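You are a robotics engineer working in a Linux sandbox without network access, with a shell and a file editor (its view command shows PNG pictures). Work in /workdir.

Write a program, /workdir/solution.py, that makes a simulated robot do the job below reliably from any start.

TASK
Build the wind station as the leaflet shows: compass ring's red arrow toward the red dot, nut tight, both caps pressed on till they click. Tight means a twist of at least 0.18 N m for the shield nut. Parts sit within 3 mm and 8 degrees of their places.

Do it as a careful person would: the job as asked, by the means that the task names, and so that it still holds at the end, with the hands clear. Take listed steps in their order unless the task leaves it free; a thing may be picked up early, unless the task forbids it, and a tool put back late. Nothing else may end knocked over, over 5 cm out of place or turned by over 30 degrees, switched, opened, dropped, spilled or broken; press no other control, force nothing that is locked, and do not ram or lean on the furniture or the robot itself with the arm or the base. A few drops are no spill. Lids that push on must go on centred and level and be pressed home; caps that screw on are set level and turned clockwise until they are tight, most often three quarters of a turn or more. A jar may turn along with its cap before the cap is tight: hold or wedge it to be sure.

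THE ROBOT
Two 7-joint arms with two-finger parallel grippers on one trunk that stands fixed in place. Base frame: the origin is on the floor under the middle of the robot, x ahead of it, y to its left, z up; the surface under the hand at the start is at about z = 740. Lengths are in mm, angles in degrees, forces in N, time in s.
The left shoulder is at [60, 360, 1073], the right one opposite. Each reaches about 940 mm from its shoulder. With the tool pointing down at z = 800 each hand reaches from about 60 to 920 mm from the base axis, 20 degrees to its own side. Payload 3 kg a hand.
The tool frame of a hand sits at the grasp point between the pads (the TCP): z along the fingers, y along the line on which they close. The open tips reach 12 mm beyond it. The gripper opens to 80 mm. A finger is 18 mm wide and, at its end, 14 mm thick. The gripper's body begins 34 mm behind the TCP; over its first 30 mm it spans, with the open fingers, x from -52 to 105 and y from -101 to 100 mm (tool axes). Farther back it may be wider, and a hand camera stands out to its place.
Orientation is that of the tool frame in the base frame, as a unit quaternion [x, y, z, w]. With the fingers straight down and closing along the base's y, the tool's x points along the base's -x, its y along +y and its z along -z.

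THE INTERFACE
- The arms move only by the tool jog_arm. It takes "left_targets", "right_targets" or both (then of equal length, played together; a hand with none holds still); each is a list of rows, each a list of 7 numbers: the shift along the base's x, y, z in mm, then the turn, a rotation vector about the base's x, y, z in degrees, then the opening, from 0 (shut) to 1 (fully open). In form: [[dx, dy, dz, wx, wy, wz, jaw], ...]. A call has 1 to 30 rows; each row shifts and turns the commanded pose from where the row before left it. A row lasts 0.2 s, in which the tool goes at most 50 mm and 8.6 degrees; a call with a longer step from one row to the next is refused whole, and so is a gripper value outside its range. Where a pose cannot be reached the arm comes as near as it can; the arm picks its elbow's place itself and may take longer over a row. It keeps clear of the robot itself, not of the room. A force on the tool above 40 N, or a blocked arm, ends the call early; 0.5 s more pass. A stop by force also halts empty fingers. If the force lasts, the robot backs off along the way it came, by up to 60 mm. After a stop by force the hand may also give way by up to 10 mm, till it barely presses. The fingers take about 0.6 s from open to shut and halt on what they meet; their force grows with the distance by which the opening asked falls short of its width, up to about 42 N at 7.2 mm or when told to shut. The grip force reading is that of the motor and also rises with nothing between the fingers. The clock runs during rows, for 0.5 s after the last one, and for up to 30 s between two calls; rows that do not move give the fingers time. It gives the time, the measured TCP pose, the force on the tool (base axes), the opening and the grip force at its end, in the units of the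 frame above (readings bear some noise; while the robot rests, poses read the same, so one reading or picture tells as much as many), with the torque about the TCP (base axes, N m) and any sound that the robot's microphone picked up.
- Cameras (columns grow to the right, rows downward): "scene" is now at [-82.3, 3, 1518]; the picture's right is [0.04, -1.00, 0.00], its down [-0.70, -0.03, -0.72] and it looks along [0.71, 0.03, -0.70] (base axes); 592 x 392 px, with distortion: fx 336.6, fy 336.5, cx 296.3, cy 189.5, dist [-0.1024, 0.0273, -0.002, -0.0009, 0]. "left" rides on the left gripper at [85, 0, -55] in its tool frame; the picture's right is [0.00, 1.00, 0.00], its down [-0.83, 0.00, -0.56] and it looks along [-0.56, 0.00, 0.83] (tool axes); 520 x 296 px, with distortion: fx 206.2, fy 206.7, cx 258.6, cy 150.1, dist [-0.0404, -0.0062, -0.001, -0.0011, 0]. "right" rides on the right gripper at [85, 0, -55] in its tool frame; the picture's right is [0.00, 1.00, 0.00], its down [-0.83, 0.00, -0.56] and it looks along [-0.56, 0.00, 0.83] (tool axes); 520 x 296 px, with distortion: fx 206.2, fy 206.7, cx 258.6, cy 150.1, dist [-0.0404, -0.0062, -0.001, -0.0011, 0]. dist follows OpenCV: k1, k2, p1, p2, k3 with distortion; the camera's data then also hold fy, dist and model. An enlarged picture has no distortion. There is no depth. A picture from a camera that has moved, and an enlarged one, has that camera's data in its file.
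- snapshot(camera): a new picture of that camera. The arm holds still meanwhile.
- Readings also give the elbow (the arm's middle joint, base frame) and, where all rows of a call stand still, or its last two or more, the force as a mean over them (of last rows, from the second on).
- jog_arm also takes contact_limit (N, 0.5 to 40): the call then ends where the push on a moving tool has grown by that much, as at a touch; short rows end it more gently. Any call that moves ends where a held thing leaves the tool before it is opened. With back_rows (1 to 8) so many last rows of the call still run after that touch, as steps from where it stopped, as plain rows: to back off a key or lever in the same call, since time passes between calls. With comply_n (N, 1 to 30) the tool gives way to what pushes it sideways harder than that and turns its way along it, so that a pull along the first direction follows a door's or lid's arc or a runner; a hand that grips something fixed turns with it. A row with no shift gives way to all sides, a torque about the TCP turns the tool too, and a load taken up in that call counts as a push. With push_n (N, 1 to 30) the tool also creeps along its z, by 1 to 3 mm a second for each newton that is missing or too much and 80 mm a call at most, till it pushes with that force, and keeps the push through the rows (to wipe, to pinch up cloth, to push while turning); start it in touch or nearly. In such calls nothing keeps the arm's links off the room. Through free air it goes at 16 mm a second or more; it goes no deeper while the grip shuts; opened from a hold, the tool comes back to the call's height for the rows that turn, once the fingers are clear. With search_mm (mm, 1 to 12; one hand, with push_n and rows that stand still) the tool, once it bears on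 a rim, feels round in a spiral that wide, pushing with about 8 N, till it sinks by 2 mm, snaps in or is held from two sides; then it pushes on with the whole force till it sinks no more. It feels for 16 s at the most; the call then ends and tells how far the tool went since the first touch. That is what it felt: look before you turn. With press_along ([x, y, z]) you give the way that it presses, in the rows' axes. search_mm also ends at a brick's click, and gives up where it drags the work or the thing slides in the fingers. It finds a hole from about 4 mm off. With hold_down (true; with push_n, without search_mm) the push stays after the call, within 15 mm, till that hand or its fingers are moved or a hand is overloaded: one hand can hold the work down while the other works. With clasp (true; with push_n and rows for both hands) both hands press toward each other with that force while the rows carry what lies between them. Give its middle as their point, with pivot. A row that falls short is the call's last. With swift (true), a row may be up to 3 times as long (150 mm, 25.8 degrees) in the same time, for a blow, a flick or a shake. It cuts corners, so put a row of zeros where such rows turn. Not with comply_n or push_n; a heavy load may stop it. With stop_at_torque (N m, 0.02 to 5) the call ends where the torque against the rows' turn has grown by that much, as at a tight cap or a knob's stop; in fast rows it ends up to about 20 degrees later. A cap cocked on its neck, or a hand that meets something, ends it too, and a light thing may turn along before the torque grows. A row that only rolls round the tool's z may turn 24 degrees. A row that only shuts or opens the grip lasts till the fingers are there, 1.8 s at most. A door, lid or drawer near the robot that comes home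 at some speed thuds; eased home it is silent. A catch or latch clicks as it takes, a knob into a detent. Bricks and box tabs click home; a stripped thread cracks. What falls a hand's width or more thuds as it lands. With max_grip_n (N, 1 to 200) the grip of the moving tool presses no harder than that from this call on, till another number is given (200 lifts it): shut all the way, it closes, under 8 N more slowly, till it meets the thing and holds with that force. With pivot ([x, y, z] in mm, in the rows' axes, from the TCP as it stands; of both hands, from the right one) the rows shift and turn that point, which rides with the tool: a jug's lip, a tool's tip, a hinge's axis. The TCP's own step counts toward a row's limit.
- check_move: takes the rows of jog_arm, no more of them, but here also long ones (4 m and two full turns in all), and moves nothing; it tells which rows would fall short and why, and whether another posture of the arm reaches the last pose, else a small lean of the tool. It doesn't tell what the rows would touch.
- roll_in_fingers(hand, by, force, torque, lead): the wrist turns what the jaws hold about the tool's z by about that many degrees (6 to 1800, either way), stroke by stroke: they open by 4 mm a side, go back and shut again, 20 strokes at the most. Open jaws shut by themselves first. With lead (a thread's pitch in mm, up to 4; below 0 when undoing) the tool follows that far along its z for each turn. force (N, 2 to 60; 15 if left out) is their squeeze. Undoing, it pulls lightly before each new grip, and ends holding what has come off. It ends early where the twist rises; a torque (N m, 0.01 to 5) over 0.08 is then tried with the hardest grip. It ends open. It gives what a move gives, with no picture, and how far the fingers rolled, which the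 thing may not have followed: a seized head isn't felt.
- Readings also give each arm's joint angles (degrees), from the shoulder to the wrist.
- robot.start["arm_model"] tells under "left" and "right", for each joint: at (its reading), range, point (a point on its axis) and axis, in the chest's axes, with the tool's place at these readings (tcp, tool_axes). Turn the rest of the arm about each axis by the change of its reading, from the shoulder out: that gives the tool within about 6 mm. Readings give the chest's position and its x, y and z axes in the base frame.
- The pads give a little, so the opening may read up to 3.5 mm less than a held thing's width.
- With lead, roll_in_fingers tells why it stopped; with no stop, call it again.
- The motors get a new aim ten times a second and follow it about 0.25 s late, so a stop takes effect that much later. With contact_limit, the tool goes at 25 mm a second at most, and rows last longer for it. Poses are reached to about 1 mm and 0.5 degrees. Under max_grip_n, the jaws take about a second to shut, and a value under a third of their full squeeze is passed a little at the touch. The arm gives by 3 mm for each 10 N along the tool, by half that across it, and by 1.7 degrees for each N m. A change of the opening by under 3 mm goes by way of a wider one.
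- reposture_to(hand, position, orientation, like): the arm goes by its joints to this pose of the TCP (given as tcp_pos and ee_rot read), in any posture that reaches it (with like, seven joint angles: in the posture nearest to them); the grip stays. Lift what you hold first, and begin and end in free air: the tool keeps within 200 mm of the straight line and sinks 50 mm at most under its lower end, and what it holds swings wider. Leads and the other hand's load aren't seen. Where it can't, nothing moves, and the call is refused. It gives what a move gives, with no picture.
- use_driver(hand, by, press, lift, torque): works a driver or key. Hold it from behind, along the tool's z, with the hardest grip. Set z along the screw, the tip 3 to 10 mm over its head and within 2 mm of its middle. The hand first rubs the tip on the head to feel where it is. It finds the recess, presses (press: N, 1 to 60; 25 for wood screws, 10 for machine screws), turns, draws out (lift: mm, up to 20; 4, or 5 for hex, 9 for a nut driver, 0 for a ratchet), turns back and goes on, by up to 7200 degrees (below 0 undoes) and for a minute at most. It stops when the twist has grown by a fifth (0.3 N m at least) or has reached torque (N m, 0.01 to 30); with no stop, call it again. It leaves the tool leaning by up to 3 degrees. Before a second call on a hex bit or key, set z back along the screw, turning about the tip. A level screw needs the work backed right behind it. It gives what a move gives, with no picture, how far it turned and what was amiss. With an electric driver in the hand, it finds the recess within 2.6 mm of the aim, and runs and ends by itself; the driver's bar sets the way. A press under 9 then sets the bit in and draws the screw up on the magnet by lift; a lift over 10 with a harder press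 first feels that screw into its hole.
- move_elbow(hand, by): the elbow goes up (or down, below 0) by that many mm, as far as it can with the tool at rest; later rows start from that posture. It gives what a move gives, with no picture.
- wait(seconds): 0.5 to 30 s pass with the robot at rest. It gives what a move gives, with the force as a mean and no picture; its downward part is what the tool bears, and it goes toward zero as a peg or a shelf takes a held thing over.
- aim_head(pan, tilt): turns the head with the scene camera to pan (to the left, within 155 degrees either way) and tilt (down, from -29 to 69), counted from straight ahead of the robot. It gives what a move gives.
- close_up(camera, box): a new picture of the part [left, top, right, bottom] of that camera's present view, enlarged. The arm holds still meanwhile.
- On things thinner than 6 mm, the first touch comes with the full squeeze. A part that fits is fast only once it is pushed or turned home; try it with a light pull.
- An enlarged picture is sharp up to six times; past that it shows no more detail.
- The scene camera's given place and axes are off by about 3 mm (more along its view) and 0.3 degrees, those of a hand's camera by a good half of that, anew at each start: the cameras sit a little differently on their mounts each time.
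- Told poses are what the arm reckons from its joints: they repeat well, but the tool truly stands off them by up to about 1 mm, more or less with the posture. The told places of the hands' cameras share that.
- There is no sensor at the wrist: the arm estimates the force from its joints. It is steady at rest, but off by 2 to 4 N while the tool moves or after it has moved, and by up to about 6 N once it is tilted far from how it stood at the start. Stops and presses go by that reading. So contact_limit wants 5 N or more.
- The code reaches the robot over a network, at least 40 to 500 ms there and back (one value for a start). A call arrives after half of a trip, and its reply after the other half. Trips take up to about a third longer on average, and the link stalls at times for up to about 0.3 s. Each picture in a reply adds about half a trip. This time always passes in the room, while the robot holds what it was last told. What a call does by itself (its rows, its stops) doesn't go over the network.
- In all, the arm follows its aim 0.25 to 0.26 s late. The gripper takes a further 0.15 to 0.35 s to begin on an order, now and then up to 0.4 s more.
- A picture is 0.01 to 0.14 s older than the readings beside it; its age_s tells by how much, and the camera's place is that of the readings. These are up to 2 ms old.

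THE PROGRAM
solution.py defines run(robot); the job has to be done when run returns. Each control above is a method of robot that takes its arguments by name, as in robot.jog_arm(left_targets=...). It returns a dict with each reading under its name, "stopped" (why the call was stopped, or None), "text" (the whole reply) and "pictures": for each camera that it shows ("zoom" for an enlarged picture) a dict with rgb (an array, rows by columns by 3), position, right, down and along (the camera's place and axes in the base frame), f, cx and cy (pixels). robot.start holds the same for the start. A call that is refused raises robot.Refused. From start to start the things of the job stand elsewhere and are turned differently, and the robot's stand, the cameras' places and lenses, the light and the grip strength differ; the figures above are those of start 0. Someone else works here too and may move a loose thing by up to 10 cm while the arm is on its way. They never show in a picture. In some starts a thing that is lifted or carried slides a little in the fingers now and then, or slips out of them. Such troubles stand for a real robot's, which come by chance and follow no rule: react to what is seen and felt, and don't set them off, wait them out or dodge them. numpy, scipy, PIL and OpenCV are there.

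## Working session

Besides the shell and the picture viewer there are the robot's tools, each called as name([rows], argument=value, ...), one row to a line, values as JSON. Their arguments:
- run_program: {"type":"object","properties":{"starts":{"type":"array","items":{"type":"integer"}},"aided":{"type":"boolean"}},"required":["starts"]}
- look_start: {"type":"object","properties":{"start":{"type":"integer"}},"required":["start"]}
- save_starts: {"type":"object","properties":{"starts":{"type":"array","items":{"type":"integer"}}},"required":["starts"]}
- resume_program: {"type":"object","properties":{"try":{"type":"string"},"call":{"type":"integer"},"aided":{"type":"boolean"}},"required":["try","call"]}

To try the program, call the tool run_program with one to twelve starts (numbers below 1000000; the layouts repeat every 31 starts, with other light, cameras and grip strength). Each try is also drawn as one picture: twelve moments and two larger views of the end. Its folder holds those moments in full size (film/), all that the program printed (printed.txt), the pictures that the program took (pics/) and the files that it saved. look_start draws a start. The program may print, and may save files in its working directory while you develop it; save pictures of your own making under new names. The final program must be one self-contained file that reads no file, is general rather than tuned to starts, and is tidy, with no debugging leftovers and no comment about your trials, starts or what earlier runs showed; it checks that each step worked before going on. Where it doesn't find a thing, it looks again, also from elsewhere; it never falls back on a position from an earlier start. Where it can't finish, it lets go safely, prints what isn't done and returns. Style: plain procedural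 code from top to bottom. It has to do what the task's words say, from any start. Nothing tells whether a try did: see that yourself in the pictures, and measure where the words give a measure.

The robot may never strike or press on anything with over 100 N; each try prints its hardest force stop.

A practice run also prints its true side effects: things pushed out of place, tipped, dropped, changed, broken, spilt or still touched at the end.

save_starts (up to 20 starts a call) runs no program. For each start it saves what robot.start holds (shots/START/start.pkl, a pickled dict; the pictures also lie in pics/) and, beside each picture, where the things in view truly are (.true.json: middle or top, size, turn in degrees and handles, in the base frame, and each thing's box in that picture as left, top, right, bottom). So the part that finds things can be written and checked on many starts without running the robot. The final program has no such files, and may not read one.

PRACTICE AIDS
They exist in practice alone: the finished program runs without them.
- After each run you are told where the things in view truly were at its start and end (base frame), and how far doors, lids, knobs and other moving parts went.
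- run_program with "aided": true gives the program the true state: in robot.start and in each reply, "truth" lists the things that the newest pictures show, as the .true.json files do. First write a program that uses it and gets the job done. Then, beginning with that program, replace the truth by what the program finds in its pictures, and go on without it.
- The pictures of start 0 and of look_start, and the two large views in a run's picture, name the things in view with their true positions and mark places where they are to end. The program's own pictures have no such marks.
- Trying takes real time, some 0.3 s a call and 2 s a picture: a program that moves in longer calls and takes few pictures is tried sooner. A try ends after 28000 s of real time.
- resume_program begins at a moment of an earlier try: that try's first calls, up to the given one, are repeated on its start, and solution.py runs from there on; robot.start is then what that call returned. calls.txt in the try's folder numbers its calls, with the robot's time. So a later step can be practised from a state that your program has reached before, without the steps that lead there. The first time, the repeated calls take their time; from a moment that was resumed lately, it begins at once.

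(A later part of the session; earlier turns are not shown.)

```bash
cd /workdir && cat src/f_handle.py
```

```text
# ---------------------------------------------------------------- what is where

def without(things, *but):
    return [thing for thing in things if not any(thing is other for other in but)]


def of_kind(things, *kinds):
    return [thing for thing in things if thing["kind"] in kinds]


def station(job):
    return [job["beam"]] + job["mounted"]


def as_bodies(things, change=np.eye(4)):
    return [(MODELS[thing["kind"]], change @ thing["pose"]) for thing in things]


def obstacles(job, *but):
    return as_bodies(without(station(job) + job["things"], *but))


def hand_bodies(pose, gap):
    return [(HAND, pose), (finger_shape(round(gap)), pose)]


def opening_for(width):
    return min(width + 14, FULL_GAP)


def load_bodies(job, pose):
    return [(MODELS[job["load"]["kind"]], pose @ job["load"]["held"])] if job["load"] else []


def displace(things, change):
    for thing in things:
        thing["pose"] = change @ thing["pose"]


def travel(job, hand, goal, gap=None):
    """Takes the hand to the goal on the lowest way that keeps it and its load clear of all known things."""
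    park(job, OTHER[hand])
    start, bodies, opening = job["aim"][hand], obstacles(job), gap or job["now"][hand + "_width"]
    for level in range(55 if job["load"] else 95, 216, 20):
        first, last = at_level(start, TABLE + level), at_level(goal, TABLE + level)
        if all(clearance(hand_bodies(pose, opening) + load_bodies(job, pose), bodies) > 8
               for pose in way_to(job, hand, first, last, 15)):
            break
    move(job, hand, first, last, goal, gap=gap)


def screens_near(job, spot, *but):
    """The known things that may hide something at the spot; a little lower, so as not to hide what lies on them."""
    return [(model, raised(pose, -1.2)) for model, pose in obstacles(job, *but)
            if length(pose[:3, 3] - spot) < model["radius"] + 110]


def look_at(job, hand, thing, span, spread, turns=(0,), heights=(0,)):
    """Fits a thing anew to a close-up from the hand. Gives its pose and the share of its edges that were found."""
    model = MODELS[thing["kind"]]
    points = carried(thing["pose"], model["corners"])
    view = close_up(job, hand, points, span + 2)
    view["screens"] += load_bodies(job, view["tool"]) + screens_near(job, points.mean(0), thing)
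    poses = [nudged(thing["pose"], [0, 0, height, 0, 0, angle]) for angle in turns for height in heights]
    return search(model, poses, view, span, spread, tries=5)


def follow(job, hand, things, *arguments):
    """Looks at the first of the things, and moves all of them as it has moved. Gives that change."""
    pose, support = look_at(job, hand, things[0], *arguments)
    if support < 0.33:
        raise Mishap(f"the {things[0]['kind']} is not where it was")
    change = pose @ inverse(things[0]["pose"])
    displace(things, change)
    return change


def measure_beam(job):
    """Fits the beam to two views of the right hand's camera. Gives the shift that this made."""
    beam, views = job["beam"]["pose"], []
    for post in (POST_X, 0):
        spot = carried(beam, [post, -75, 165])
        travel(job, "right", leaning(spot, outward(job, "right", spot), 35), FULL_GAP)
        views.append(close_up(job, "right", carried(beam, block(post - 40, post + 40, 45, 24, 70)), 12))
        views[-1]["screens"] += as_bodies(job["mounted"])
    pose, _ = search(MODELS["beam"], [beam], views[0], 18, (9, 9, 0, 0, 0, 1))
    pose, support = refine(MODELS["beam"], pose, views, (3, 3, 1, 0, 0, 1), 2.0)
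    if support < 0.33:
        raise Mishap("the hand's camera does not find the base")
    displace(station(job), pose @ inverse(beam))
    return shift(*(pose - beam)[:2, 3])


# ---------------------------------------------------------------- picking and placing

PINCH = np.array([-5.5, 0.0, 8.8])
ANY = range(0, 360, 15)
# The grips of each kind in order of choice: the point of it (x, z) that the fingertips pinch, its width there,
# the hand's leans in order of choice, and the turns about its axis at which it can be gripped.
BY_HEAD = [((-3, 5.8), 12.8, (21, 15, 27, 10, 32), [0])]
GRIPS = {
    "shield plate": [((0, 15.5), 19, (34, 40), ANY)], "shield roof": [((0, 15.5), 19, (28, 22, 36), ANY)],
    "shield nut": [((0, 9.5), 29.5, (30, 22, 38), ANY)],
    "compass ring": [((0, 5.8), 58, (35, 31), turns) for turns in ([210], [90, 150, 270], ANY)],
    "bearing": [((0, 4.8), 22, (22, 14, 28), ANY)], "cap": [((0, 6.5), 21, (18, 24, 12), ANY)],
    "rotor hub": [((-SOCKET_X - 3.5, 6.5), 16.7, (15, 8, 22), [60, 180, 300]),
                  ((-SOCKET_X - 3.5, 11), 16.7, (15, 8, 2, 22, 30), [60, 180, 300]), ((0, 21.6), 18.7, (20, 14), ANY)],
    "vane hub": [((0, 15), 18.7, (20, 14, 28), [0, 180]), ((0, 21.6), 18.7, (20, 14), ANY)],
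    "scoop": BY_HEAD, "pointer": BY_HEAD, "tail": BY_HEAD,
}


def grip_pose(point, angle, lean):
    """The tool in the frame of a part that it holds."""
    return turn(z=angle) @ leaning([point[0], 0, point[1]], 0, lean) @ shift(*-PINCH)


def seat_turns(kind):
    """The turns about its axis at which a kind may sit in its place."""
    return [0] if LOOKS[kind][1] == 360 else ANY


def around(job, part):
    """What is in the way of a hand at the part. Its own holder counts as lower: the fingers are meant to come near."""
    return [(model, raised(pose, -7 * (model is MODELS.get(HOLDER.get(part["kind"])))))
            for model, pose in obstacles(job, part)]


def merit(job, hand, pose, gap, bodies):
    """How good a tool pose is to come down on, up to 8; below zero where it is out of reach or touches something."""
    margin = min(ease(job, hand, pose), ease(job, hand, raised(pose, 60)), 8)
    for height in (0, 15, 30):
        if margin > 0:
            margin = clearance(hand_bodies(raised(pose, height), gap), bodies, margin)
    return margin * (1 - abs(attitude(job, hand, pose)[2] - 5) / 1000)


def grip_plans(job, hand, part, seat):
    """For each grip and lean, the best turns at which to take the part and to put it on its seat."""
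    bodies, standing = around(job, part), upright(part["pose"])
    for point, width, leans, turns in GRIPS[part["kind"]]:
        pairs = [(angle, (angle + step) % 360) for angle in turns for step in seat_turns(part["kind"])]
        for lean in leans:
            picks = {angle: merit(job, hand, standing @ grip_pose(point, angle, lean), opening_for(width), bodies)
                     for angle in turns}
            places = {end: 3 * merit(job, hand, raised(seat, 4) @ grip_pose(point, end, lean), width + 8, bodies)
                      for end in {end for _, end in pairs}}
            angle, end = max(pairs, key=lambda pair: sorted([picks[pair[0]], places[pair[1]]]))
            yield {"merit": min(picks[angle], places[end]), "hand": hand, "part": part, "width": width,
                   "grip": grip_pose(point, angle, lean), "seat": seat @ turn(z=end - angle), "at seat": places[end]}


def choose_grip(job, hands, parts, seat):
    """The first plan that leaves ample room, or else the best one."""
    best = {"merit": -np.inf}
    for plan in (plan for hand in hands for part in parts for plan in grip_plans(job, hand, part, seat)):
        best = max(best, plan, key=lambda entry: entry["merit"])
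        if best["merit"] > 5:
            break
    return best


def holds(job, load):
    return 0.93 * load["width"] - 3.5 < job["now"][load["hand"] + "_width"] < load["width"] + 2


def grasp(job, hand, part, goal, width, gap):
    """Brings the open fingers to the goal, shuts them on the part and makes it the load."""
    if not feel(job, hand, goal, gap=gap, stride=5, contact_limit=9):
        settle(job, hand, goal, 0.9)
    if length((tool_pose(job, hand) - goal)[:3, 3]) > 3:
        raise Mishap(f"the fingers do not get round the {part['kind']}")
    set_gap(job, hand, 0)
    load = dict(part, hand=hand, width=width, held=inverse(tool_pose(job, hand)) @ part["pose"])
    if not holds(job, load):
        raise Mishap(f"the fingers missed the {part['kind']}")
    job["load"], job["lifted"], job["things"] = load, part["kind"], without(job["things"], part)


def pick(job, hand, parts, seat):
    """Takes one of the parts, by choice with this hand. Gives the seat, turned to suit the grip."""
    swing = 8 if parts[0]["kind"] in HUB else LOOKS[parts[0]["kind"]][1] // 2
    for _ in range(3):
        plan = choose_grip(job, [hand, OTHER[hand]], parts, seat)
        hand, part = plan["hand"], plan["part"]
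        if plan["merit"] < 0.5:
            raise Mishap(f"no {part['kind']} lies where a hand can grip it")
        part["doubted"] = True
        travel(job, hand, raised(upright(part["pose"]) @ plan["grip"], 50), FULL_GAP)
        change = follow(job, hand, [part], 10, (5, 5, 0.3, 0, 0, 5 * (swing > 0)), range(-swing, swing + 1, 4))
        if abs(yaw_of(change)) < 10:
            break
    grasp(job, hand, part, upright(part["pose"]) @ plan["grip"], plan["width"], opening_for(plan["width"]))
    move(job, hand, raised(job["aim"][hand], 26), stride=7)
    return plan["seat"]


def check_load(job):
    """Finds from a close-up how the part sits between the fingers. Tells whether it has slid."""
    load = job["load"]
    model, hand, held = MODELS[load["kind"]], load["hand"], load["held"]
    view = in_tool_frame(close_up(job, hand, carried(tool_pose(job, hand) @ held, model["corners"]), 7))
    still, support = search(model, [held], view, 0.8, (0.6, 0.6, 0.4, 0.2, 0.7, 0.5))
    rolls = load["kind"] in ("compass ring", "rotor hub", "vane hub")
    poses = [nudged(held, [0, 0, 0, 0, tip, 0]) @ turn(z=roll)
             for tip in range(-36, 37, 6) for roll in range(-18 * rolls, 18 * rolls + 1, 6)]
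    slid, better = search(model, poses, view, 10, (3, 0.6, 3, 1, 6, 1), (0, 2), 8)
    if not holds(job, load) or max(support, better) < 0.4:
        raise Mishap(f"the {load['kind']} does not sit in the fingers as it should")
    load["held"] = slid if better > support + 0.1 else still
    return better > support + 0.1


def best_seat(job, seat):
    """The seat turned to suit the way the load is held."""
    load, bodies = job["load"], obstacles(job)
    seats = [seat @ turn(z=angle) for angle in seat_turns(load["kind"])]
    merits = [merit(job, load["hand"], raised(option, 4) @ inverse(load["held"]), load["width"] + 8, bodies)
              for option in seats]
    if max(merits) < 0:
        raise Mishap(f"the {load['kind']} has slid too far in the fingers")
    return seats[np.argmax(merits)]


def find_pin(job, hand, seat):
    """Moves the station to where a close-up shows the pin of the seat. Gives that change."""
    beam = job["beam"]["pose"]
    x = POST_X * round(carried(inverse(beam), seat[:3, 3])[0] / POST_X)
    view = close_up(job, hand, carried(beam, block(x - 12, x + 12, 12, 70, 108)), 10)
    view["screens"] += load_bodies(job, view["tool"])
    post = assembly([(shape(post_solids(x)), beam)] + as_bodies(job["mounted"]))
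    pose, rough = search(post, [beam], view, 8, (5, 5, 0, 0, 0, 0))
    view["screens"] += as_bodies(job["mounted"], raised(pose, -1.2) @ inverse(beam))
    pose, fine = search(shape(post_solids(x)[-1:]), [pose], view, 2, (1, 1, 0, 0, 0, 0))
    if min(rough, fine) < 0.33:
        raise Mishap("the base is not where it was")
    displace(station(job), pose @ inverse(beam))
    return pose @ inverse(beam)


def line_up(job, seat, top, hub):
    """Carries the load to beside the top of its pin or socket. Gives the seat as the camera sees it from there."""
    hand = job["load"]["hand"]
    over = raised(seat @ inverse(job["load"]["held"]), top + 16)
    travel(job, hand, shift(*carried(turn(z=yaw_of(over)), [-20, -32, 12] if hub else [-48, 0, 0])) @ over)
    if hub:
        return follow(job, hand, on_hub(job, hub), 3, (1, 1, 0, 0, 0, 5), range(-15, 16, 3)) @ seat
    return find_pin(job, hand, seat) @ seat


def hover(job, seat, top):
    """Holds the load upright over its pin or socket, however it sits in the fingers. Gives the seat, turned to suit."""
    for _ in range(3):
        move(job, job["load"]["hand"], raised(seat @ inverse(job["load"]["held"]), top + 13), stride=20)
        if not check_load(job):
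            break
        seat = best_seat(job, seat)
    return seat


def lower(job, seat, entry):
    """Lets the load down onto its pin or into its socket, met at entry over the seat. Tells whether it got there."""
    hand, goal = job["load"]["hand"], seat @ inverse(job["load"]["held"])
    if feel(job, hand, raised(goal, entry + 2.5), stride=5, contact_limit=9):
        return False
    settle(job, hand, raised(goal, entry + 2.5), 0.45)
    for searches in range(4):
        aim, off = job["aim"][hand], (tool_pose(job, hand) - goal)[:3, 3]
        if off[2] < 1.5 or length(off[:2]) > 6:
            break
        slow = np.clip(off[2] - entry + 4, 0, off[2])
        depths = np.r_[np.arange(1.5, slow, 1.5), np.linspace(slow, off[2], int((off[2] - slow) / 4) + 2), off[2]]
        stopped = play(job, hand, [raised(aim, -depth) for depth in depths], contact_limit=8)["stopped"]
        if stopped and searches < 2 and tool_pose(job, hand)[2, 3] > goal[2, 3] + 3:
            press(job, hand, 6, search_mm=3.5)
    off = (tool_pose(job, hand) - goal)[:3, 3]
    return off[2] < 3 and length(off[:2]) < 6


def release(job):
    hand, width = job["load"]["hand"], job["load"]["width"]
    job["load"] = None
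    move(job, hand, raised(job["aim"][hand], 22), gap=width + 9, stride=8)
    move(job, hand, raised(job["aim"][hand], 25), gap=FULL_GAP)


def lay_down(job):
    """Sets the load down on a free spot of the table, as near to upright as the grip allows. Gives that spot."""
    load, bodies, options = job["load"], obstacles(job), []
    hand, held, model = load["hand"], load["held"], MODELS[load["kind"]]
    can_stand = load["kind"] not in HUB and tilt_of(held) > 70
    lean, roll = (min(180 - tilt_of(held), 48), -bearing_of(held[:3, 2])) if can_stand else (10, 0)
    spots = lattice(40, np.array([40, 0, 0]), np.array([0, 480, 0])) + [TABLE_FRONT + 130, 0, TABLE]
    for spot, aside in itertools.product(spots, (20, -20, 55)):
        tool = leaning(spot, outward(job, hand, spot) + aside * SIDE[hand], lean) @ turn(z=roll)
        moving = hand_bodies(tool, opening_for(load["width"])) + load_bodies(job, tool)
        place = shift(*spot - np.r_[carried(tool @ held, model["middle"])[:2], lowest(moving)])
        if min(ease(job, hand, place @ tool), ease(job, hand, raised(place @ tool, 50))) > 5:
            room = clearance([(body, place @ pose) for body, pose in moving], bodies, 30)
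            options.append((room - abs(spot[1]) / 50, place @ tool))
    room, tool = max(options, key=lambda option: option[0], default=(0, None))
    if room <= 0:
        raise Mishap(f"there is no room to set the {load['kind']} down")
    travel(job, hand, raised(tool, 30))
    feel(job, hand, tool, stride=4, contact_limit=6)
    release(job)
    return carried(tool @ held, model["middle"])


def sits_on(kind, pose, seat):
    askew = abs(wrapped(yaw_of(pose) - yaw_of(seat))) * (LOOKS[kind][1] == 360)
    return -4 < pose[2, 3] - seat[2, 3] < 2.5 and tilt_of(pose) < 6 and askew < 20


def is_seated(job, hand, part):
    """Checks by a close-up, and by another from farther back if need be, that a part sits where it should."""
    period = LOOKS[part["kind"]][1]
    for back in (0, 30):
        move(job, hand, job["aim"][hand] @ shift(-back, 0, -back))
        pose, support = look_at(job, hand, part, 3, (1, 1, 3, 1, 1, 5 * (period > 0)),
                                range(-12, 13, 4) if period else (0,), (-2, 0, 2, 5, 9))
        if support > 0.4 and sits_on(part["kind"], pose, part["pose"]):
            return True
    return False


def take_as_mounted(job, part):
    job["mounted"].append(part)
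    job.update(lifted=None, offered=None, spent=[])
```

```bash
cd /workdir && cat src/g_build.py src/i_run.py
```

```text
# ---------------------------------------------------------------- nut and caps

NUT_START, NUT_HOME, NUT_TWIST = 109.0, 101.5, 0.18


def stands_fast(job, hand, arc):
    """Turns the nut in short steps. Tells whether it bore the twist, so that its corners forced the fingers apart."""
    idle, widths, twists = job["now"][hand + "_wrist_torque"][2], [], []
    for pose in arc:
        reply = play(job, hand, [pose], [0], max_grip_n=28)
        widths.append(reply[hand + "_width"])
        twists.append(reply[hand + "_wrist_torque"][2] - idle)
    return max(widths - np.minimum.accumulate(widths)) > 0.65 and max(twists) > NUT_TWIST


def tighten(job, hand):
    """Turns the nut down stroke by stroke, till it sits on the roof and has stood fast twice."""
    nut, = of_kind(job["mounted"], "shield nut")
    point, fast = GRIPS["shield nut"][0][0], 0
    for stroke in range(70):
        axis = nut["pose"][:3, 3]
        arc = [shift(*axis) @ grip_pose(point, outward(job, hand, axis) - 8.2 * step, 38) for step in range(-9, 10)]
        arc = [pose for pose in arc if ease(job, hand, pose) > 2 and spare_reach(job, hand, pose) > 18]
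        if stroke == 0:
            travel(job, hand, raised(arc[0], 35), FULL_GAP)
        if stroke % 5 == 0 or fast:
            change = follow(job, hand, [nut], 4, (2, 2, 2, 0, 0, 0))
            displace(without(station(job), nut), shift(*change[:2, 3]))
            arc = [change @ pose for pose in arc]
        to_go = nut["pose"][2, 3] - job["beam"]["pose"][2, 3] - NUT_HOME
        if fast == 2:
            break
        move(job, hand, arc[0], gap=38, stride=10)
        settle(job, hand, arc[0], 1.1)
        arc[0] = job["aim"][hand]
        if to_go < 1.2 or stroke > 45 or fast:
            fast += stands_fast(job, hand, arc)
        else:
            play(job, hand, arc, [0] * len(arc))
    move(job, hand, raised(job["aim"][hand], 35), gap=38, stride=15, max_grip_n=200)
    if fast < 2 or to_go > 2.5:
        raise Mishap("the nut does not come tight on the roof")
    measure_beam(job)


def clicks_home(job, hand):
    """Presses the cap in the fingers down till it clicks; if nothing is heard, a light pull tells whether it is fast."""
    for force in (13, 18, 23):
        if not job["heard"]:
            press(job, hand, force)
    if job["heard"]:
        return True
    feel(job, hand, raised(job["aim"][hand], 2))
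    return bool(feel(job, hand, raised(job["aim"][hand], 14), stride=2, contact_limit=7))


# ---------------------------------------------------------------- hubs and racks

# How far a rack may be shifted outward and twisted before it is slid along its length, in order of choice.
SIDESTEPS = [(0, 0), (12, 0), (12, 6), (24, 0), (24, 6), (24, 12), (30, 18), (0, -6), (-12, -12), (-15, 0), (-30, 0)]


def on_hub(job, hub):
    return [hub] + [thing for thing in job["mounted"] if HUB.get(thing["kind"]) == hub["kind"]]


def turn_hub(job, hand, hub, yaw, within):
    """Turns a hub to the yaw by straddling the socket on the robot's side, or the tail's fin, and leading it round."""
    period = LOOKS[hub["kind"]][1]
    for _ in range(6):
        axis, by = hub["pose"][:3, 3], wrapped(yaw - yaw_of(hub["pose"]))
        if abs(by) < within:
            return
        azimuth, best = outward(job, hand, axis), 180 - np.clip(by / 2, -30, 30)
        first = best + wrapped(yaw_of(hub["pose"]) - azimuth - best, period)
        last = np.clip(first + by, 85, 275)
        by_fin = any(abs(wrapped(yaw_of(tail["pose"]) - azimuth - first)) < 45
                     for tail in of_kind(on_hub(job, hub), "tail"))
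        spot, gap = ([82, 0, 57], 7) if by_fin else ([26, 0, 14], 19.5)
        arc = [leaning(axis + carried(turn(z=azimuth + angle), spot), azimuth, 14) @ turn(z=-angle) @ shift(z=-8)
               for angle in np.linspace(first, last, int(abs(last - first) / 7) + 2)]
        travel(job, hand, raised(arc[0], 32), 32)
        move(job, hand, arc[0], stride=5, contact_limit=9)
        play(job, hand, arc + arc[-1:] * 2, [gap] * (len(arc) + 2))
        move(job, hand, raised(arc[-1], 65), gap=32, stride=15)
        displace(on_hub(job, hub), about(axis, last - first))
        follow(job, hand, on_hub(job, hub), 3, (2, 2, 0, 0, 0, 5), range(-period // 2, period // 2, 5))
    raise Mishap(f"the {hub['kind']} does not stay where it is turned")


def free_socket(job, hand, hub):
    """The seat of an empty socket that faces away from the arm; the hub is turned if none does."""
    options = []
    for angle in range(0, 360, LOOKS[hub["kind"]][1]):
        socket = turn(z=angle) @ shift(SOCKET_X, 0, SOCKET_Z)
        seat = hub["pose"] @ socket
        if all(length(seat[:2, 3] - thing["pose"][:2, 3]) > 10 for thing in on_hub(job, hub)):
            options.append((wrapped(outward(job, hand, seat[:3, 3]) + 12 * SIDE[hand] - yaw_of(seat)), socket))
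    by, socket = min(options, key=lambda option: abs(option[0]))
    turn_hub(job, hand, hub, yaw_of(hub["pose"]) + by, 22)
    return hub["pose"] @ socket


def in_rack(job, rack):
    """The parts that stand in the rack, nearest first."""
    spots = [(carried(inverse(rack["pose"]), thing["pose"][:3, 3]), thing) for thing in job["things"]
             if HOLDER.get(thing["kind"]) == rack["kind"]]
    return [thing for (x, y, z), thing in sorted(spots, key=lambda entry: entry[0][0])
            if abs(x) < MODELS[rack["kind"]]["high"][0] and abs(y) < 8 and z > 25]


def end_grips(hand, rack, head):
    """Tool poses in a rack's frame, one finger on its near end and one behind the head at x = head; with their gaps."""
    end = -MODELS[rack["kind"]]["high"][0]
    for lean in (10, 15, 20, 25, 30, 34):
        span, sine, cosine = head + 6.4 - end, np.sin(np.radians(lean)), np.cos(np.radians(lean))
        drop = (span * sine + 7) / cosine
        gap = span * cosine + drop * sine
        yield leaning([end, 0, 41 - drop], 0, lean) @ shift(gap / 2, 0, -12) @ turn(z=-90 * SIDE[hand]), gap


def rack_grips(job, hand, rack):
    """The free grips by which a rack can be slid: by its end and its first part, or else by its sides."""
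    parts, half, pose = in_rack(job, rack), MODELS[rack["kind"]]["high"][0], rack["pose"]
    by_end = end_grips(hand, rack, carried(inverse(pose), parts[0]["pose"][:3, 3])[0]) if parts else []
    by_sides = [(grip_pose((x, 25), 0, lean), 45) for x in np.linspace(8 - half, half - 8, 5) for lean in (5, 20, 34)]
    return [(grip, gap) for grips, touched in ((by_end, parts), (by_sides, [])) for grip, gap in grips
            if clearance(hand_bodies(pose @ grip, gap + 12), obstacles(job, rack, *touched)) > 2]


def plan_slide(job, hand, rack, enough):
    """The least slide of a rack that is enough, which is a test on the change of its pose.

    Gives the tool in the rack's frame, its gap, and the rack's poses aside of where it stands and at the end.
    """
    group, start, grips = [rack] + in_rack(job, rack), rack["pose"], rack_grips(job, hand, rack)
    home = job["homes"].setdefault(rack["kind"], start)
    drawn = carried(inverse(start), home[:3, 3])[0]
    limits = [(body, min(clearance(as_bodies(group), [body]) - 1.5, 6)) for body in obstacles(job, *group)]
    for aside, twist in SIDESTEPS:
        line = home @ shift(y=aside * SIDE[hand]) @ turn(z=-twist * SIDE[hand])
        usable = [(grip, gap) for grip, gap in grips
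                  if gap < 66 and min(ease(job, hand, pose @ grip) for pose in (start, line @ shift(-drawn))) > 4]
        for (grip, gap), step in itertools.product(usable[:1], (15, -15)):
            for way in np.arange(drawn, 320 if step > 0 else -30, step):
                end = line @ shift(-way)
                moving = as_bodies(group, end @ inverse(start)) + hand_bodies(end @ grip, gap + 12)
                overhang = TABLE_FRONT - carried(end, MODELS[rack["kind"]]["corners"])[:, 0].min()
                touches = any(clearance(moving, [body]) < limit for body, limit in limits)
                if touches or overhang > 20 or ease(job, hand, end @ grip) < 2:
                    break
                if enough(end @ inverse(start)):
                    return grip, gap, line @ shift(-drawn), end
    raise Mishap(f"the {rack['kind']} cannot be slid as far as needed")


def come_to_rack(job, hand, rack, grip, gap):
    travel(job, hand, raised(rack["pose"] @ grip, 70), FULL_GAP)
    follow(job, hand, [rack] + in_rack(job, rack), 10, (5, 5, 0, 0, 0, 5), range(-8, 9, 2))
    move(job, hand, raised(rack["pose"] @ grip, 35), gap=gap + 12)
    move(job, hand, rack["pose"] @ grip, stride=5, contact_limit=9)


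def leave_rack(job, hand, rack, gap, pose):
    group = [rack] + in_rack(job, rack)
    displace(group, pose @ inverse(rack["pose"]))
    move(job, hand, raised(job["aim"][hand], 70), gap=gap + 12, stride=15)
    follow(job, hand, group, 18, (5, 5, 0, 0, 0, 5), range(-14, 15, 2))


def slide_rack(job, hand, rack, enough):
    grip, gap, beside, end = plan_slide(job, hand, rack, enough)
    come_to_rack(job, hand, rack, grip, gap)
    move(job, hand, beside @ grip, end @ grip, gap=gap - 3, stride=10)
    leave_rack(job, hand, rack, gap, end)


def fetch_rack(job, hand, rack, part, seat):
    """Slides a rack to where the hand can take the part out of it."""
    tools = [upright(part["pose"]) @ plan["grip"] for plan in grip_plans(job, hand, part, seat) if plan["at seat"] > 7]
    bodies = obstacles(job, rack, *in_rack(job, rack))
    slide_rack(job, hand, rack, lambda change: any(merit(job, hand, change @ tool, 27, bodies) > 6.5 for tool in tools))


def return_rack(job, hand, kind):
    """Pushes an emptied rack back along its length to where it stood."""
    for rack in of_kind(job["things"], kind):
        way = carried(inverse(rack["pose"]), job["homes"].get(kind, rack["pose"])[:3, 3])[0]
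        if way > 20:
            end, head = rack["pose"] @ shift(way), 30 - MODELS[kind]["high"][0]
            grip, gap = max(end_grips(hand, rack, head), key=lambda option: min(ease(job, hand, end @ option[0]), 6))
            come_to_rack(job, hand, rack, grip, gap)
            move(job, hand, end @ grip, gap=gap, stride=10)
            leave_rack(job, hand, rack, gap, end)


def align_hub(job, hand, kind, yaw, period):
    """Turns a hub till an arm of the kind points along the beam as in the leaflet."""
    for arm in of_kind(job["mounted"], kind)[:1]:
        hub, = of_kind(job["mounted"], HUB[kind])
        by = wrapped(yaw_of(job["beam"]["pose"]) + yaw - yaw_of(arm["pose"]), period)
        turn_hub(job, hand, hub, yaw_of(hub["pose"]) + by, 3)
# ---------------------------------------------------------------- the leaflet

# For each kind: the height of its seat over the table, and by how much it is higher when it meets its pin or socket.
SEATS = {"shield plate": (25, 86), "shield roof": (79, 32), "shield nut": (NUT_START, 7), "compass ring": (38, 28),
         "bearing": (66, 42), "rotor hub": (73, 35), "vane hub": (73, 35), "cap": (98, 10)}
PLATE_PITCH = 18.0


def fetch(job, hand, kind, seat):
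    """Gets a part of the kind into the fingers; one that has strayed comes first. Gives the seat, turned to suit."""
    for _ in range(4):
        parts = of_kind(job["things"], kind)
        parts.sort(key=lambda part: length(part["pose"][:3, 3] - job["shoulder"][hand]))
        parts = [part for part in parts if part["doubted"]][:1] or (parts[-1:] if kind in HUB else parts)
        if not parts:
            raise Mishap(f"no {kind} is in sight")
        if tilt_of(parts[0]["pose"]) < 7:
            for rack in of_kind(job["things"], HOLDER.get(kind)):
                if not without(parts, *in_rack(job, rack)) and choose_grip(job, [hand], parts, seat)["merit"] < 3:
                    fetch_rack(job, hand, rack, parts[0], seat)
            if choose_grip(job, [hand, OTHER[hand]], parts, seat)["merit"] > 1:
                return pick(job, hand, parts, seat)
        if take_stray(job, hand, parts[0], seat) and kind in HUB:
            return best_seat(job, seat)
        if not examine(job, kind, lay_down(job)):
            break
    raise Mishap(f"the {kind} does not lie as it was set down")


def seat_load(job, seat, entry, hub):
    """Brings the load home to its seat, lining it up anew if it jams. Gives the seat as it was last seen."""
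    kind, hand = job["load"]["kind"], job["load"]["hand"]
    top, short = 70 if kind == "compass ring" else entry, 3 * (kind == "cap")
    for _ in range(3):
        seat = line_up(job, seat, top, hub)
        job["offered"] = {"kind": kind, "hand": hand, "entry": entry, "pose": inverse((hub or job["beam"])["pose"]) @ seat}
        seat = hover(job, seat, top)
        job["heard"] = []
        if lower(job, raised(seat, short), entry - short) and (kind != "cap" or clicks_home(job, hand)):
            return seat
        move(job, hand, at_level(job["aim"][hand], (seat @ inverse(job["load"]["held"]))[2, 3] + top + 13), stride=6)
    raise Mishap(f"the {kind} does not go down to its seat")


def mount(job, hand, kind, number=1):
    """Puts the part of that kind and number in its place: on the middle rod, or on the post on the hand's side."""
    if len(of_kind(job["mounted"], kind)) == number:
        return
    post, hub = 0 if kind.startswith("shield") else -POST_X * SIDE[hand], None
    if kind in HUB:
        hub, = of_kind(job["mounted"], HUB[kind])
        seat, entry = free_socket(job, hand, hub), PEG
    else:
        below = PLATE_PITCH * (number - 1) * (kind == "shield plate")
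        seat = job["beam"]["pose"] @ shift(post, 0, SEATS[kind][0] + below) @ turn(z=-90)
        entry = SEATS[kind][1] - below
    seat = fetch(job, hand, kind, seat)
    hand = job["load"]["hand"]
    part = {"kind": kind, "pose": seat_load(job, seat, entry, hub)}
    release(job)
    if not (kind == "cap" and job["heard"] or is_seated(job, hand, part)):
        raise Mishap(f"the {kind} does not sit in its place")
    take_as_mounted(job, part)
    if hub or kind in HUB.values():
        follow(job, hand, on_hub(job, hub or part), 3, (1, 1, 0, 0, 0, 5), range(-30, 31, 5))


STEPS = [
    ("setting up the left camera", calibrate, "left"),
    ("setting up the right camera", calibrate, "right"),
    ("finding the parts", survey),
    ("the first plate", mount, "right", "shield plate", 1),
    ("the second plate", mount, "right", "shield plate", 2),
    ("the third plate", mount, "right", "shield plate", 3),
    ("the roof", mount, "right", "shield roof"),
    ("setting on the nut", mount, "right", "shield nut"),
    ("tightening the nut", tighten, "right"),
    ("the compass ring", mount, "right", "compass ring"),
    ("the vane's bearing", mount, "right", "bearing", 1),
    ("the rotor's bearing", mount, "left", "bearing", 2),
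    ("the rotor hub", mount, "left", "rotor hub"),
    ("the vane hub", mount, "right", "vane hub"),
    ("the vane's cap", mount, "right", "cap", 1),
    ("the rotor's cap", mount, "left", "cap", 2),
    ("the first scoop", mount, "left", "scoop", 1),
    ("the second scoop", mount, "left", "scoop", 2),
    ("the third scoop", mount, "left", "scoop", 3),
    ("the tail", mount, "right", "tail"),
    ("the pointer", mount, "right", "pointer"),
]
TIDYING = [
    ("putting the scoops' rack back", return_rack, "left", "scoop rack"),
    ("putting the vane's rack back", return_rack, "right", "vane rack"),
    ("turning the rotor as the leaflet shows", align_hub, "left", "scoop", 0, 120),
    ("turning the vane as the leaflet shows", align_hub, "right", "pointer", 180, 360),
]


# ---------------------------------------------------------------- the whole job

TRIES = 7


def let_go(job):
    """Draws back the empty hands, sets down what is still held, and parks the arms."""
    if job["load"] and not holds(job, job["load"]):
        job["load"] = None
    for hand in SIDE:
        aim = job["aim"][hand] = tool_pose(job, hand)
        if job["load"] and job["load"]["hand"] == hand:
            feel(job, hand, at_level(aim, TABLE + 150), stride=8)
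        else:
            back = aim @ shift(z=-70 * (tilt_of(aim) < 150 and aim[2, 3] > HIGH))
            feel(job, hand, at_level(back, HIGH), gap=opening_for(job["now"][hand + "_width"]), stride=15, max_grip_n=200)
    if job["load"]:
        lay_down(job)
    for hand in SIDE:
        park(job, hand)


def attempt(job, name, action, *arguments):
    """Does a step; after a mishap it lets go, looks at everything anew and tries again. Tells whether it got done."""
    for tries in range(TRIES):
        try:
            if tries and action is not let_go:
                let_go(job)
                if job["beam"]:
                    survey(job)
            action(job, *arguments)
            return True
        except (Mishap, job["robot"].Refused) as trouble:
            print(f"Trouble with {name}: {trouble}")
    return False


def run(robot):
    job = connect(robot)
    left_over = list(STEPS)
    while left_over and attempt(job, *left_over[0]):
        del left_over[0]
    left_over += [step for step in TIDYING + [("clearing the hands", let_go)] if not attempt(job, *step)]
    print("Not done: " + ", ".join(step[0] for step in left_over) if left_over else "The wind station is built.")
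```

```bash
cd /workdir && cat src/h_stray.py
```

```text
# ---------------------------------------------------------------- finding a part that has fallen

# The colours that a kind may show, besides its own, on sides that are turned up only when it has fallen.
SHADES = {"bearing": ("steel",), "shield nut": ("dark",), "rotor hub": ("dark",), "vane hub": ("navy",),
          "pointer": ("navy",), "tail": ("navy",)}
LOOKOUTS = [("right", 860, -170), ("left", 860, 130), ("right", 660, -300), ("left", 660, 300)]


def shades_mask(view, kind):
    return colour_mask(view, LOOKS[kind][0] + SHADES.get(kind, ()))


def look_down(job, hand, place, spot, margin):
    """A close-up of the spot, from as near to over the place as the hand gets."""
    azimuth = outward(job, hand, spot)
    pose = leaning([place[0], place[1], TABLE + 170], azimuth, 34)
    while spare_reach(job, hand, pose) < 15:
        pose = shift(*0.01 * (job["shoulder"][hand] - pose[:3, 3])[:2]) @ pose
    travel(job, hand, pose, FULL_GAP)
    view = close_up(job, hand, [spot], margin)
    return tinted(view, balanced(view))


def odd_spots(job, view, kind):
    """Where the view shows a patch of the kind's colour and size that no known thing accounts for; likeliest first."""
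    supports = of_kind(job["things"], *HOLDER.values()) + [job["beam"]]
    posts = shape(MODELS["beam"]["solids"][1:]), job["beam"]["pose"]
    own = colour_mask(view, LOOKS[kind][0]) > widened(covered(view, obstacles(job, *supports) + [posts]), 4)
    shaded = shades_mask(view, kind) > widened(covered(view, obstacles(job)), 5)
    odd = np.float32(np.maximum(own, 0.5 * shaded) * (1 - widened(covered(view, view["screens"]), 8)))
    ground = np.mgrid[TABLE_FRONT - 20:1030:2, -650:650:2, TABLE + 14:TABLE + 15][..., 0].transpose(1, 2, 0)
    plan, radius = cv2.remap(odd, np.float32(project(view, ground)), None, cv2.INTER_LINEAR), MODELS[kind]["radius"]
    bumps, spots = cv2.GaussianBlur(plan, (0, 0), radius / 4) - cv2.GaussianBlur(plan, (0, 0), radius / 1.5), []
    while len(spots) < 3 and bumps.max() > 0.07:
        spots.append(ground.reshape(-1, 3)[bumps.argmax()])
        bumps[length(ground - spots[-1]) < radius + 20] = 0
    return spots


def rough_poses(model, period, view, maps, facing, slack):
    """For each side that the model may turn to the camera, the poses near facing that match the view best."""
    offsets, poses = lattice(1.5 * slack, *28 * facing[:3, :2].T), []
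    spins = [facing @ turn(z=angle) @ inverse(facing) for angle in range(0, 360, 8)]
    for polar in range(0, 181, 15):
        for azimuth in np.arange(0, max(period, 1), 20 / max(np.sin(np.radians(polar)), 0.05)):
            pose = facing @ turn(y=polar) @ turn(z=azimuth) @ shift(*-model["middle"])
            edges = visible_edges(model, pose, view, 3 * slack * pixels_per_mm(view, facing[:3, 3]))
            scores = np.array([edge_scores(view, maps, carried(spin, edges), offsets) for spin in spins])
            poses += [shift(*offsets[scores[k].argmax()]) @ spins[k] @ pose for k in scores.max(1).argsort()[-3:]]
    return poses


def locate(job, kind, views, spot):
    """Fits a part that may lie any way up to several views of a spot. Gives its pose, or None."""
    model, twins = MODELS[kind], as_bodies(of_kind(job["things"], kind))
    facing = shift(*spot) @ toward(spot - views[0]["pose"][:3, 3])
    slack, scale = 0.5 + model["radius"] / 45, pixels_per_mm(views[0], spot)
    maps = [edge_maps(view, slack * scale,
                      widened(np.uint8(shades_mask(view, kind) > widened(covered(view, twins), 10)), 6))
            for view in views]
    poses = rough_poses(model, LOOKS[kind][1], views[0], maps[0], facing, slack)
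    offsets, ranked = lattice(1.5 * slack, *(facing[:3, :3] * [slack, slack, 30]).T), []
    for pose in poses:
        scores = sum(edge_scores(view, layers, visible_edges(model, pose, view, 2 * slack * scale), offsets)
                     for view, layers in zip(views, maps))
        ranked.append((scores.max(), shift(*offsets[scores.argmax()]) @ pose))
    views, fits = [dict(view, screens=view["screens"] + screens_near(job, spot)) for view in views], [(0.35, None)]
    for _, pose in sorted(ranked, key=lambda entry: -entry[0])[:16]:
        for reach in (2 * slack, 1.0):
            pose, support = refine(model, pose, views, (5, 5, 5, 15, 15, 15), reach)
        if clearance([(model, pose)], as_bodies(station(job)) + twins + [TABLE_TOP]) > -3.5:
            evidence = (support - 0.4) * np.sqrt(len(visible_edges(model, pose, views[0])[0]))
            fits.append((evidence, raised(pose, max(TABLE - lowest([(model, pose)]), 0))))
    return max(fits, key=lambda fit: fit[0])[1]


def examine(job, kind, spot):
    """Looks at a spot from three sides. Adds the part to the known things, and tells whether it lies there."""
    hand = "left" if spot[1] > 0 else "right"
    places = carried(shift(*spot) @ turn(z=outward(job, hand, spot)), [[-110, 0, 0], [-30, 110, 0], [-30, -110, 0]])
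    pose = locate(job, kind, [look_down(job, hand, place, spot, MODELS[kind]["radius"] + 28) for place in places], spot)
    if pose is not None:
        job["things"].append({"kind": kind, "pose": pose, "doubted": True})
    return pose is not None


def find_stray(job, kind, overview):
    """Examines the odd spots of the overview, then those that the hands' cameras find, till a part turns up."""
    for hand, x, y in [(None, 0, 0)] + LOOKOUTS:
        view = look_down(job, hand, [x - 40, y], np.array([x, y, TABLE]), 300) if hand else overview
        if any(examine(job, kind, spot) for spot in odd_spots(job, view, kind)):
            return


# ---------------------------------------------------------------- taking it up and turning it over

MEETING = (680.0, 0.0, TABLE + 260)
NARROW = 9.0


def across(radius, z, frame=np.eye(4)):
    points = carried(frame, circle(radius, z, 24))
    return list(zip(points[:12], points[12:]))


def hub_pinches(arms):
    pairs = [(SOCKET_X, -8.35, 9), (SOCKET_X, 8.35, 9)], [(SOCKET_X, 0, 0), (SOCKET_X, 0, SOCKET_Z)]
    return ([carried(turn(z=angle), pair) for pair in pairs for angle in range(0, 360, 360 // arms)]
            + [((0, 0, 0), (0, 0, 23.9))] + across(9.35, 19.5))


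# For each kind: pairs of opposite points by which it can be held in any position, in order of choice.
PLUG = [((-4, 0, -12), (4, 0, -12)), ((0, 0, -PEG), (0, 0, 11)), ((0, -6.4, 5.5), (0, 6.4, 5.5)),
        ((0, -4, -12), (0, 4, -12))]
PINCHES = {
    "shield plate": across(9.5, 17) + across(31, 1.5), "shield roof": across(9.5, 17) + across(36, 1.5),
    "shield nut": across(14.7, 10) + [((0, 0, 0), (0, 0, 16))], "compass ring": across(29, 3),
    "bearing": across(11, 2) + [((0, 0, 0), (0, 0, 7))], "cap": across(10.5, 3) + [((0, 0, 0), (0, 0, 15.7))],
    "rotor hub": hub_pinches(3), "vane hub": hub_pinches(2),
    "scoop": PLUG + across(20.85, 3, CUP_AXIS),
    "pointer": PLUG + across(5.8, 29, NOSE_AXIS) + [((-6.4, 0, 5.5), (48.5, 0, 5.5))],
    "tail": PLUG + [((55, -1.5, 18), (55, 1.5, 18)), ((54, 0, 0.4), (54, 0, 44.4)), ((-6.4, 0, 8), (62.6, 0, 5))],
}


def all_holds(job, hand, part, seat):
    """The ways to hold a part. Each names the hands in which it suits: to mount an arm, or to stand up another part."""
    kind = part["kind"]
    if kind in HUB:
        ways = [dict(plan, suits=[hand]) for plan in grip_plans(job, hand, part, seat) if plan["at seat"] > 7]
    else:
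        ways = [{"grip": grip_pose(point, angle, lean), "width": width, "suits": list(SIDE)}
                for point, width, _, turns in GRIPS[kind] for lean in (15, 30, 0) for angle in turns]
    ways = [dict(way, pinch=PINCH, rank=0) for way in ways]
    body = [(MODELS[kind], np.eye(4))]
    for rank, pair in enumerate(np.array(PINCHES[kind])):
        for (first, second), angle in itertools.product((pair, pair[::-1]), ANY):
            grip = shift(*pair.mean(0)) @ toward(second - first) @ turn(x=90) @ turn(y=angle) @ shift(z=-6)
            width = length(second - first)
            if clearance(hand_bodies(grip, width + 3) + hand_bodies(grip @ shift(z=-18), width + 8), body, 1) > 0:
                ways.append({"grip": grip, "width": width, "suits": [], "pinch": np.array([0, 0, 6.0]),
                             "rank": rank / len(PINCHES[kind])})
    return ways


def ways_to_lift(job, part, ways):
    """The tool poses within reach that pinch a lying part, also a little askew, as (cost, hand, way, pose)."""
    options = []
    for way in ways:
        exact = part["pose"] @ way["grip"] @ shift(*way["pinch"])
        roll = np.degrees(np.arctan2(exact[2, 1], -exact[2, 2]))
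        if tilt_of(exact) < 120 or abs(roll) > 40:
            continue
        for level, swivel, lift in itertools.product({0, round(roll / 2), round(roll)}, (0, 12, -12), (0, 1.5, 3, -3)):
            pose = nudged(exact @ turn(x=level), [0, 0, lift, 0, 0, swivel]) @ shift(*-way["pinch"])
            touches = carried(inverse(pose) @ exact, [[0, way["width"] / 2, 0], [0, -way["width"] / 2, 0]])
            askew = np.hypot(level, swivel)
            if askew > 22 or touches[:, 2].max() > 9.5:
                continue
            cost = askew / 8 + max(touches[:, 2].max() - 8, 0) + 2 * way["rank"] + (180 - tilt_of(pose)) / 45
            cost += 10 * sum(length(step_between(pose, spent) / [1, 1, 1, 3, 3, 3]) < 12 for spent in job["spent"])
            options += [(cost + 4 * (hand not in way["suits"]), hand, way, pose) for hand in SIDE
                        if min(ease(job, hand, pose), ease(job, hand, pose @ shift(z=-45))) > 4]
    return sorted(options, key=lambda option: option[0])


def swept(pose, gap):
    """The room that a hand needs to come up to the pose along its fingers."""
    return [body for back in (0, 20, 45) for body in hand_bodies(pose @ shift(z=-back), gap)]


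def meeting(job, grips):
    """A pose of the part at which both hands reach their grips on it; or None."""
    between, middle = (grips["right"] - grips["left"])[:3, 2], (grips["right"] + grips["left"])[:3, 3] / 2
    poses = [shift(*MEETING) @ turn(y=angle) @ turn(x=-90) @ inverse(toward(between)) @ shift(*-middle)
             for angle in ANY]
    comfort = [min(min(120 - abs(attitude(job, hand, pose @ grip)[2] - 190),
                       40 + 150 * (pose @ grip)[:3, 2] @ [0.5, 0, -0.87]) for hand, grip in grips.items())
               for pose in poses]
    return poses[np.argmax(comfort)] if max(comfort) > 0 else None


def plan_pass(job, hand, grip, width, ways):
    """A way that suits the other hand, with its fingers across those of this one, and the part's pose for that."""
    giving, best = hand_bodies(grip, width) + swept(grip, width + NARROW), (1.0, None, None)
    for way in ways:
        relative = inverse(grip) @ way["grip"]
        if OTHER[hand] in way["suits"] and relative[2, 2] < 0.1 and abs(relative[1, 1]) < 0.3 and best[0] < 5:
            taking = hand_bodies(way["grip"], way["width"]) + swept(way["grip"], opening_for(way["width"]))
            room, pose = clearance(taking, giving, 5), meeting(job, {hand: grip, OTHER[hand]: way["grip"]})
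            if room > best[0] and pose is not None:
                best = room, way, pose
    return best[1:]


def choose_lift(job, part, ways, bodies):
    """The cheapest way to lift the part that keeps the hand off the table and the bodies: (hand, way, pose) or None."""
    least, best, passes = np.inf, None, {}
    for cost, hand, way, pose in ways_to_lift(job, part, ways):
        moving = swept(pose, way["width"] + NARROW)
        room = clearance(moving, bodies, 4) if cost < least and lowest(moving) > TABLE else 0
        if room > 0.5:
            if hand not in way["suits"] and (hand, id(way)) not in passes:
                passes[hand, id(way)] = plan_pass(job, hand, way["grip"], way["width"], ways)[0]
            cost += 4 - room + 7 * (passes.get((hand, id(way)), way) is None)
            if cost < least:
                least, best = cost, (hand, way, pose)
    return best


def sight_load(job, hand, play_of_turn):
    """Finds the load, which may have turned by that much in the fingers, with this hand's camera. Gives its pose."""
    load = job["load"]
    model, holder = MODELS[load["kind"]], tool_pose(job, load["hand"])
    view = close_up(job, hand, carried(holder @ load["held"], model["corners"]), 10)
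    view["screens"] += hand_bodies(holder, job["now"][load["hand"] + "_width"]) * (hand != load["hand"])
    poses = [inverse(view["tool"]) @ holder @ turn(*angles) @ load["held"]
             for angles in lattice(6, *play_of_turn * np.eye(3))]
    pose, support = search(model, poses, in_tool_frame(view), 8, (3, 3, 3, 6, 6, 6), tries=12)
    if support < 0.33 or not holds(job, load):
        raise Mishap(f"the {load['kind']} does not sit in the fingers as it should")
    return view["tool"] @ pose


def hand_over(job, way, pose):
    """Holds the load out at the pose, and takes it in that way with the other hand."""
    load = job["load"]
    giver, taker = load["hand"], OTHER[load["hand"]]
    move(job, giver, at_level(job["aim"][giver], MEETING[2]))
    travel(job, giver, pose @ inverse(load["held"]))
    near = pose @ way["grip"] @ shift(z=-65)
    move(job, taker, shift(y=90 * SIDE[taker]) @ near, near, gap=FULL_GAP)
    pose = sight_load(job, taker, 6)
    move(job, taker, pose @ way["grip"] @ shift(z=-45))
    grasp(job, taker, dict(load, pose=pose), pose @ way["grip"], way["width"], opening_for(way["width"]))
    back = job["aim"][giver] @ shift(z=-65)
    move(job, giver, back, shift(y=90 * SIDE[giver]) @ back, gap=load["width"] + NARROW, stride=15)
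    travel(job, taker, leaning([620, 300 * SIDE[taker], MEETING[2]], 40 * SIDE[taker], 15))
    job["load"]["held"] = inverse(tool_pose(job, taker)) @ sight_load(job, taker, 12)


def make_room(job, hand, rack, part, ways):
    """Slides a rack out of the room that a hand needs at a fallen part."""
    lift = choose_lift(job, part, ways, obstacles(job, rack, *in_rack(job, rack)))
    if lift:
        needed, group = swept(lift[2], opening_for(lift[1]["width"])), [rack] + in_rack(job, rack)
        slide_rack(job, hand, rack, lambda change: clearance(as_bodies(group, change), needed) > 8)


def take_stray(job, hand, part, seat):
    """Lifts a part that lies anyhow, and passes it on if that helps. Tells whether it is then held as it suits."""
    ways = all_holds(job, hand, part, seat)
    lift = choose_lift(job, part, ways, obstacles(job))
    for rack in of_kind(job["things"], "scoop rack", "vane rack"):
        if not lift and clearance(as_bodies([rack]), as_bodies([part]), 80) < 80:
            make_room(job, "left" if rack["kind"] == "scoop rack" else "right", rack, part, ways)
            lift = choose_lift(job, part, ways, obstacles(job))
    if not lift:
        raise Mishap(f"the {part['kind']} lies where no hand can grip it")
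    hand, way, goal = lift
    travel(job, hand, goal @ shift(z=-45), way["width"] + NARROW)
    goal = follow(job, hand, [part], 4, (2, 2, 0.3, 0, 0, 0)) @ goal
    job["spent"].append(goal)
    grasp(job, hand, part, goal, way["width"], way["width"] + NARROW)
    move(job, hand, raised(job["aim"][hand], 10), raised(goal, 10) @ shift(z=-45), stride=6, contact_limit=12)
    held = job["load"]["held"] = inverse(tool_pose(job, hand)) @ sight_load(job, hand, 24)
    if hand not in way["suits"]:
        way, pose = plan_pass(job, hand, inverse(held), way["width"], ways)
        if way:
            hand_over(job, way, pose)
    return bool(way)


# ---------------------------------------------------------------- looking at everything

def find_base(job, view):
    """Finds the beam in the head camera's view; if it is new or has moved, measures it with a hand's camera."""
    old, pose, support = job["beam"] and job["beam"]["pose"], None, 0
    if job["beam"]:
        pose, support = search(MODELS["beam"], [old @ turn(z=angle) for angle in (0, -2, 2, -4, 4)],
                               dict(view, screens=as_bodies(job["mounted"])), 15, (4, 4, 0, 0, 0, 1))
        if support > 0.35 and length(step_between(old, pose) * [1, 1, 0, 0, 0, 2.4]) < 4:
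            return
    if support <= 0.35:
        pose, support = find_beam(view)
    if support < 0.25:
        raise Mishap("the base is not in sight")
    if job["beam"]:
        displace(job["mounted"], pose @ inverse(old))
    job["beam"] = {"kind": "beam", "pose": pose}
    view["pose"] = measure_beam(job) @ view["pose"]
    job["fix"]["scene"] = inverse(job["mount"]["scene"]) @ view["pose"]


def find_hub(job, hub):
    """Finds how a hub is turned, however far it has swung."""
    hand, axis, group = "left" if hub["kind"] == "rotor hub" else "right", hub["pose"][:3, 3], on_hub(job, hub)
    view = look_down(job, hand, axis - [70, 0, 0], axis + [0, 0, 20], 90)
    pose, _ = search(assembly(as_bodies(group)), [hub["pose"] @ turn(z=angle) for angle in range(0, 360, 2)], view, 4,
                     (2, 2, 0, 0, 0, 5), tries=8)
    displace(group, pose @ inverse(hub["pose"]))
    follow(job, hand, group, 3, (1, 1, 0, 0, 0, 5), range(-6, 7, 3))


def find_offered(job):
    """Looks whether the part that was last brought to a seat has stayed there, or is stuck on the way down to it."""
    offer = job["offered"]
    kind, period, seat = offer["kind"], LOOKS[offer["kind"]][1], offer["pose"]
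    if kind in HUB:
        seat = of_kind(job["mounted"], HUB[kind])[0]["pose"] @ seat
    else:
        seat = job["beam"]["pose"] @ seat
    spot = raised(seat, offer["entry"] / 2)[:3, 3]
    views = [look_down(job, offer["hand"], spot + place, spot, 2 * MODELS[kind]["radius"])
             for place in ([-90, 0, 0], [-60, 80 * SIDE[offer["hand"]], 0])]
    views = [dict(view, screens=view["screens"] + screens_near(job, spot)) for view in views]
    turns = range(-9, 10, 3) if kind in HUB else range(0, max(period, 1), 5)
    poses = [raised(seat, height) @ turn(z=angle) for height in np.arange(-1, offer["entry"] + 4, 3) for angle in turns]
    spread = 2, 2, 4, 3, 3, 5 * (period > 0)
    pose, support = refine(MODELS[kind], search(MODELS[kind], poses, views[0], 2, spread, tries=8)[0], views, spread)
    if support > 0.45 and kind != "cap" and sits_on(kind, pose, seat):
        take_as_mounted(job, {"kind": kind, "pose": shift(*seat[:3, 3]) @ turn(z=yaw_of(pose))})
    elif support > 0.45:
        return [{"kind": kind, "pose": pose, "doubted": True}]
    return []


def trusted(job, part):
    """Whether a sighting from afar will do: not where a grip has failed, nor at a new place for a part that was lost."""
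    for old in of_kind(job["things"], part["kind"]):
        if length((old["pose"] - part["pose"])[:3, 3]) < 9:
            return not old["doubted"]
    return part["kind"] != job["lifted"]


def missing(things):
    return [kind for kind in KIT for _ in range(KIT[kind] - len(of_kind(things, kind)))]


def survey(job):
    """Parks the arms, and finds the station and all that is not mounted yet."""
    for hand in SIDE:
        park(job, hand)
    view = joined([close_up(job, "scene", [[x, y, TABLE]], 140) for x in (670, 920) for y in (350, -30, -410)])
    find_base(job, view)
    for hub in of_kind(job["mounted"], *HUB.values()):
        find_hub(job, hub)
    stuck = find_offered(job) if job["offered"] else []
    known = as_bodies(station(job) + stuck)
    holders = take_stock(view, ["scoop rack", "tray"], known)
    holders += take_stock(view, ["vane rack"], known + as_bodies(holders))
    for holder in holders:
        holder["pose"] = holder["pose"] @ turn(z=180 * (abs(yaw_of(holder["pose"])) > 90))
    parts = take_stock(view, missing(job["mounted"] + stuck), known)
    job["things"] = [part for part in parts if trusted(job, part)] + stuck + holders
    for kind in missing(job["mounted"] + job["things"]):
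        find_stray(job, kind, view)
```

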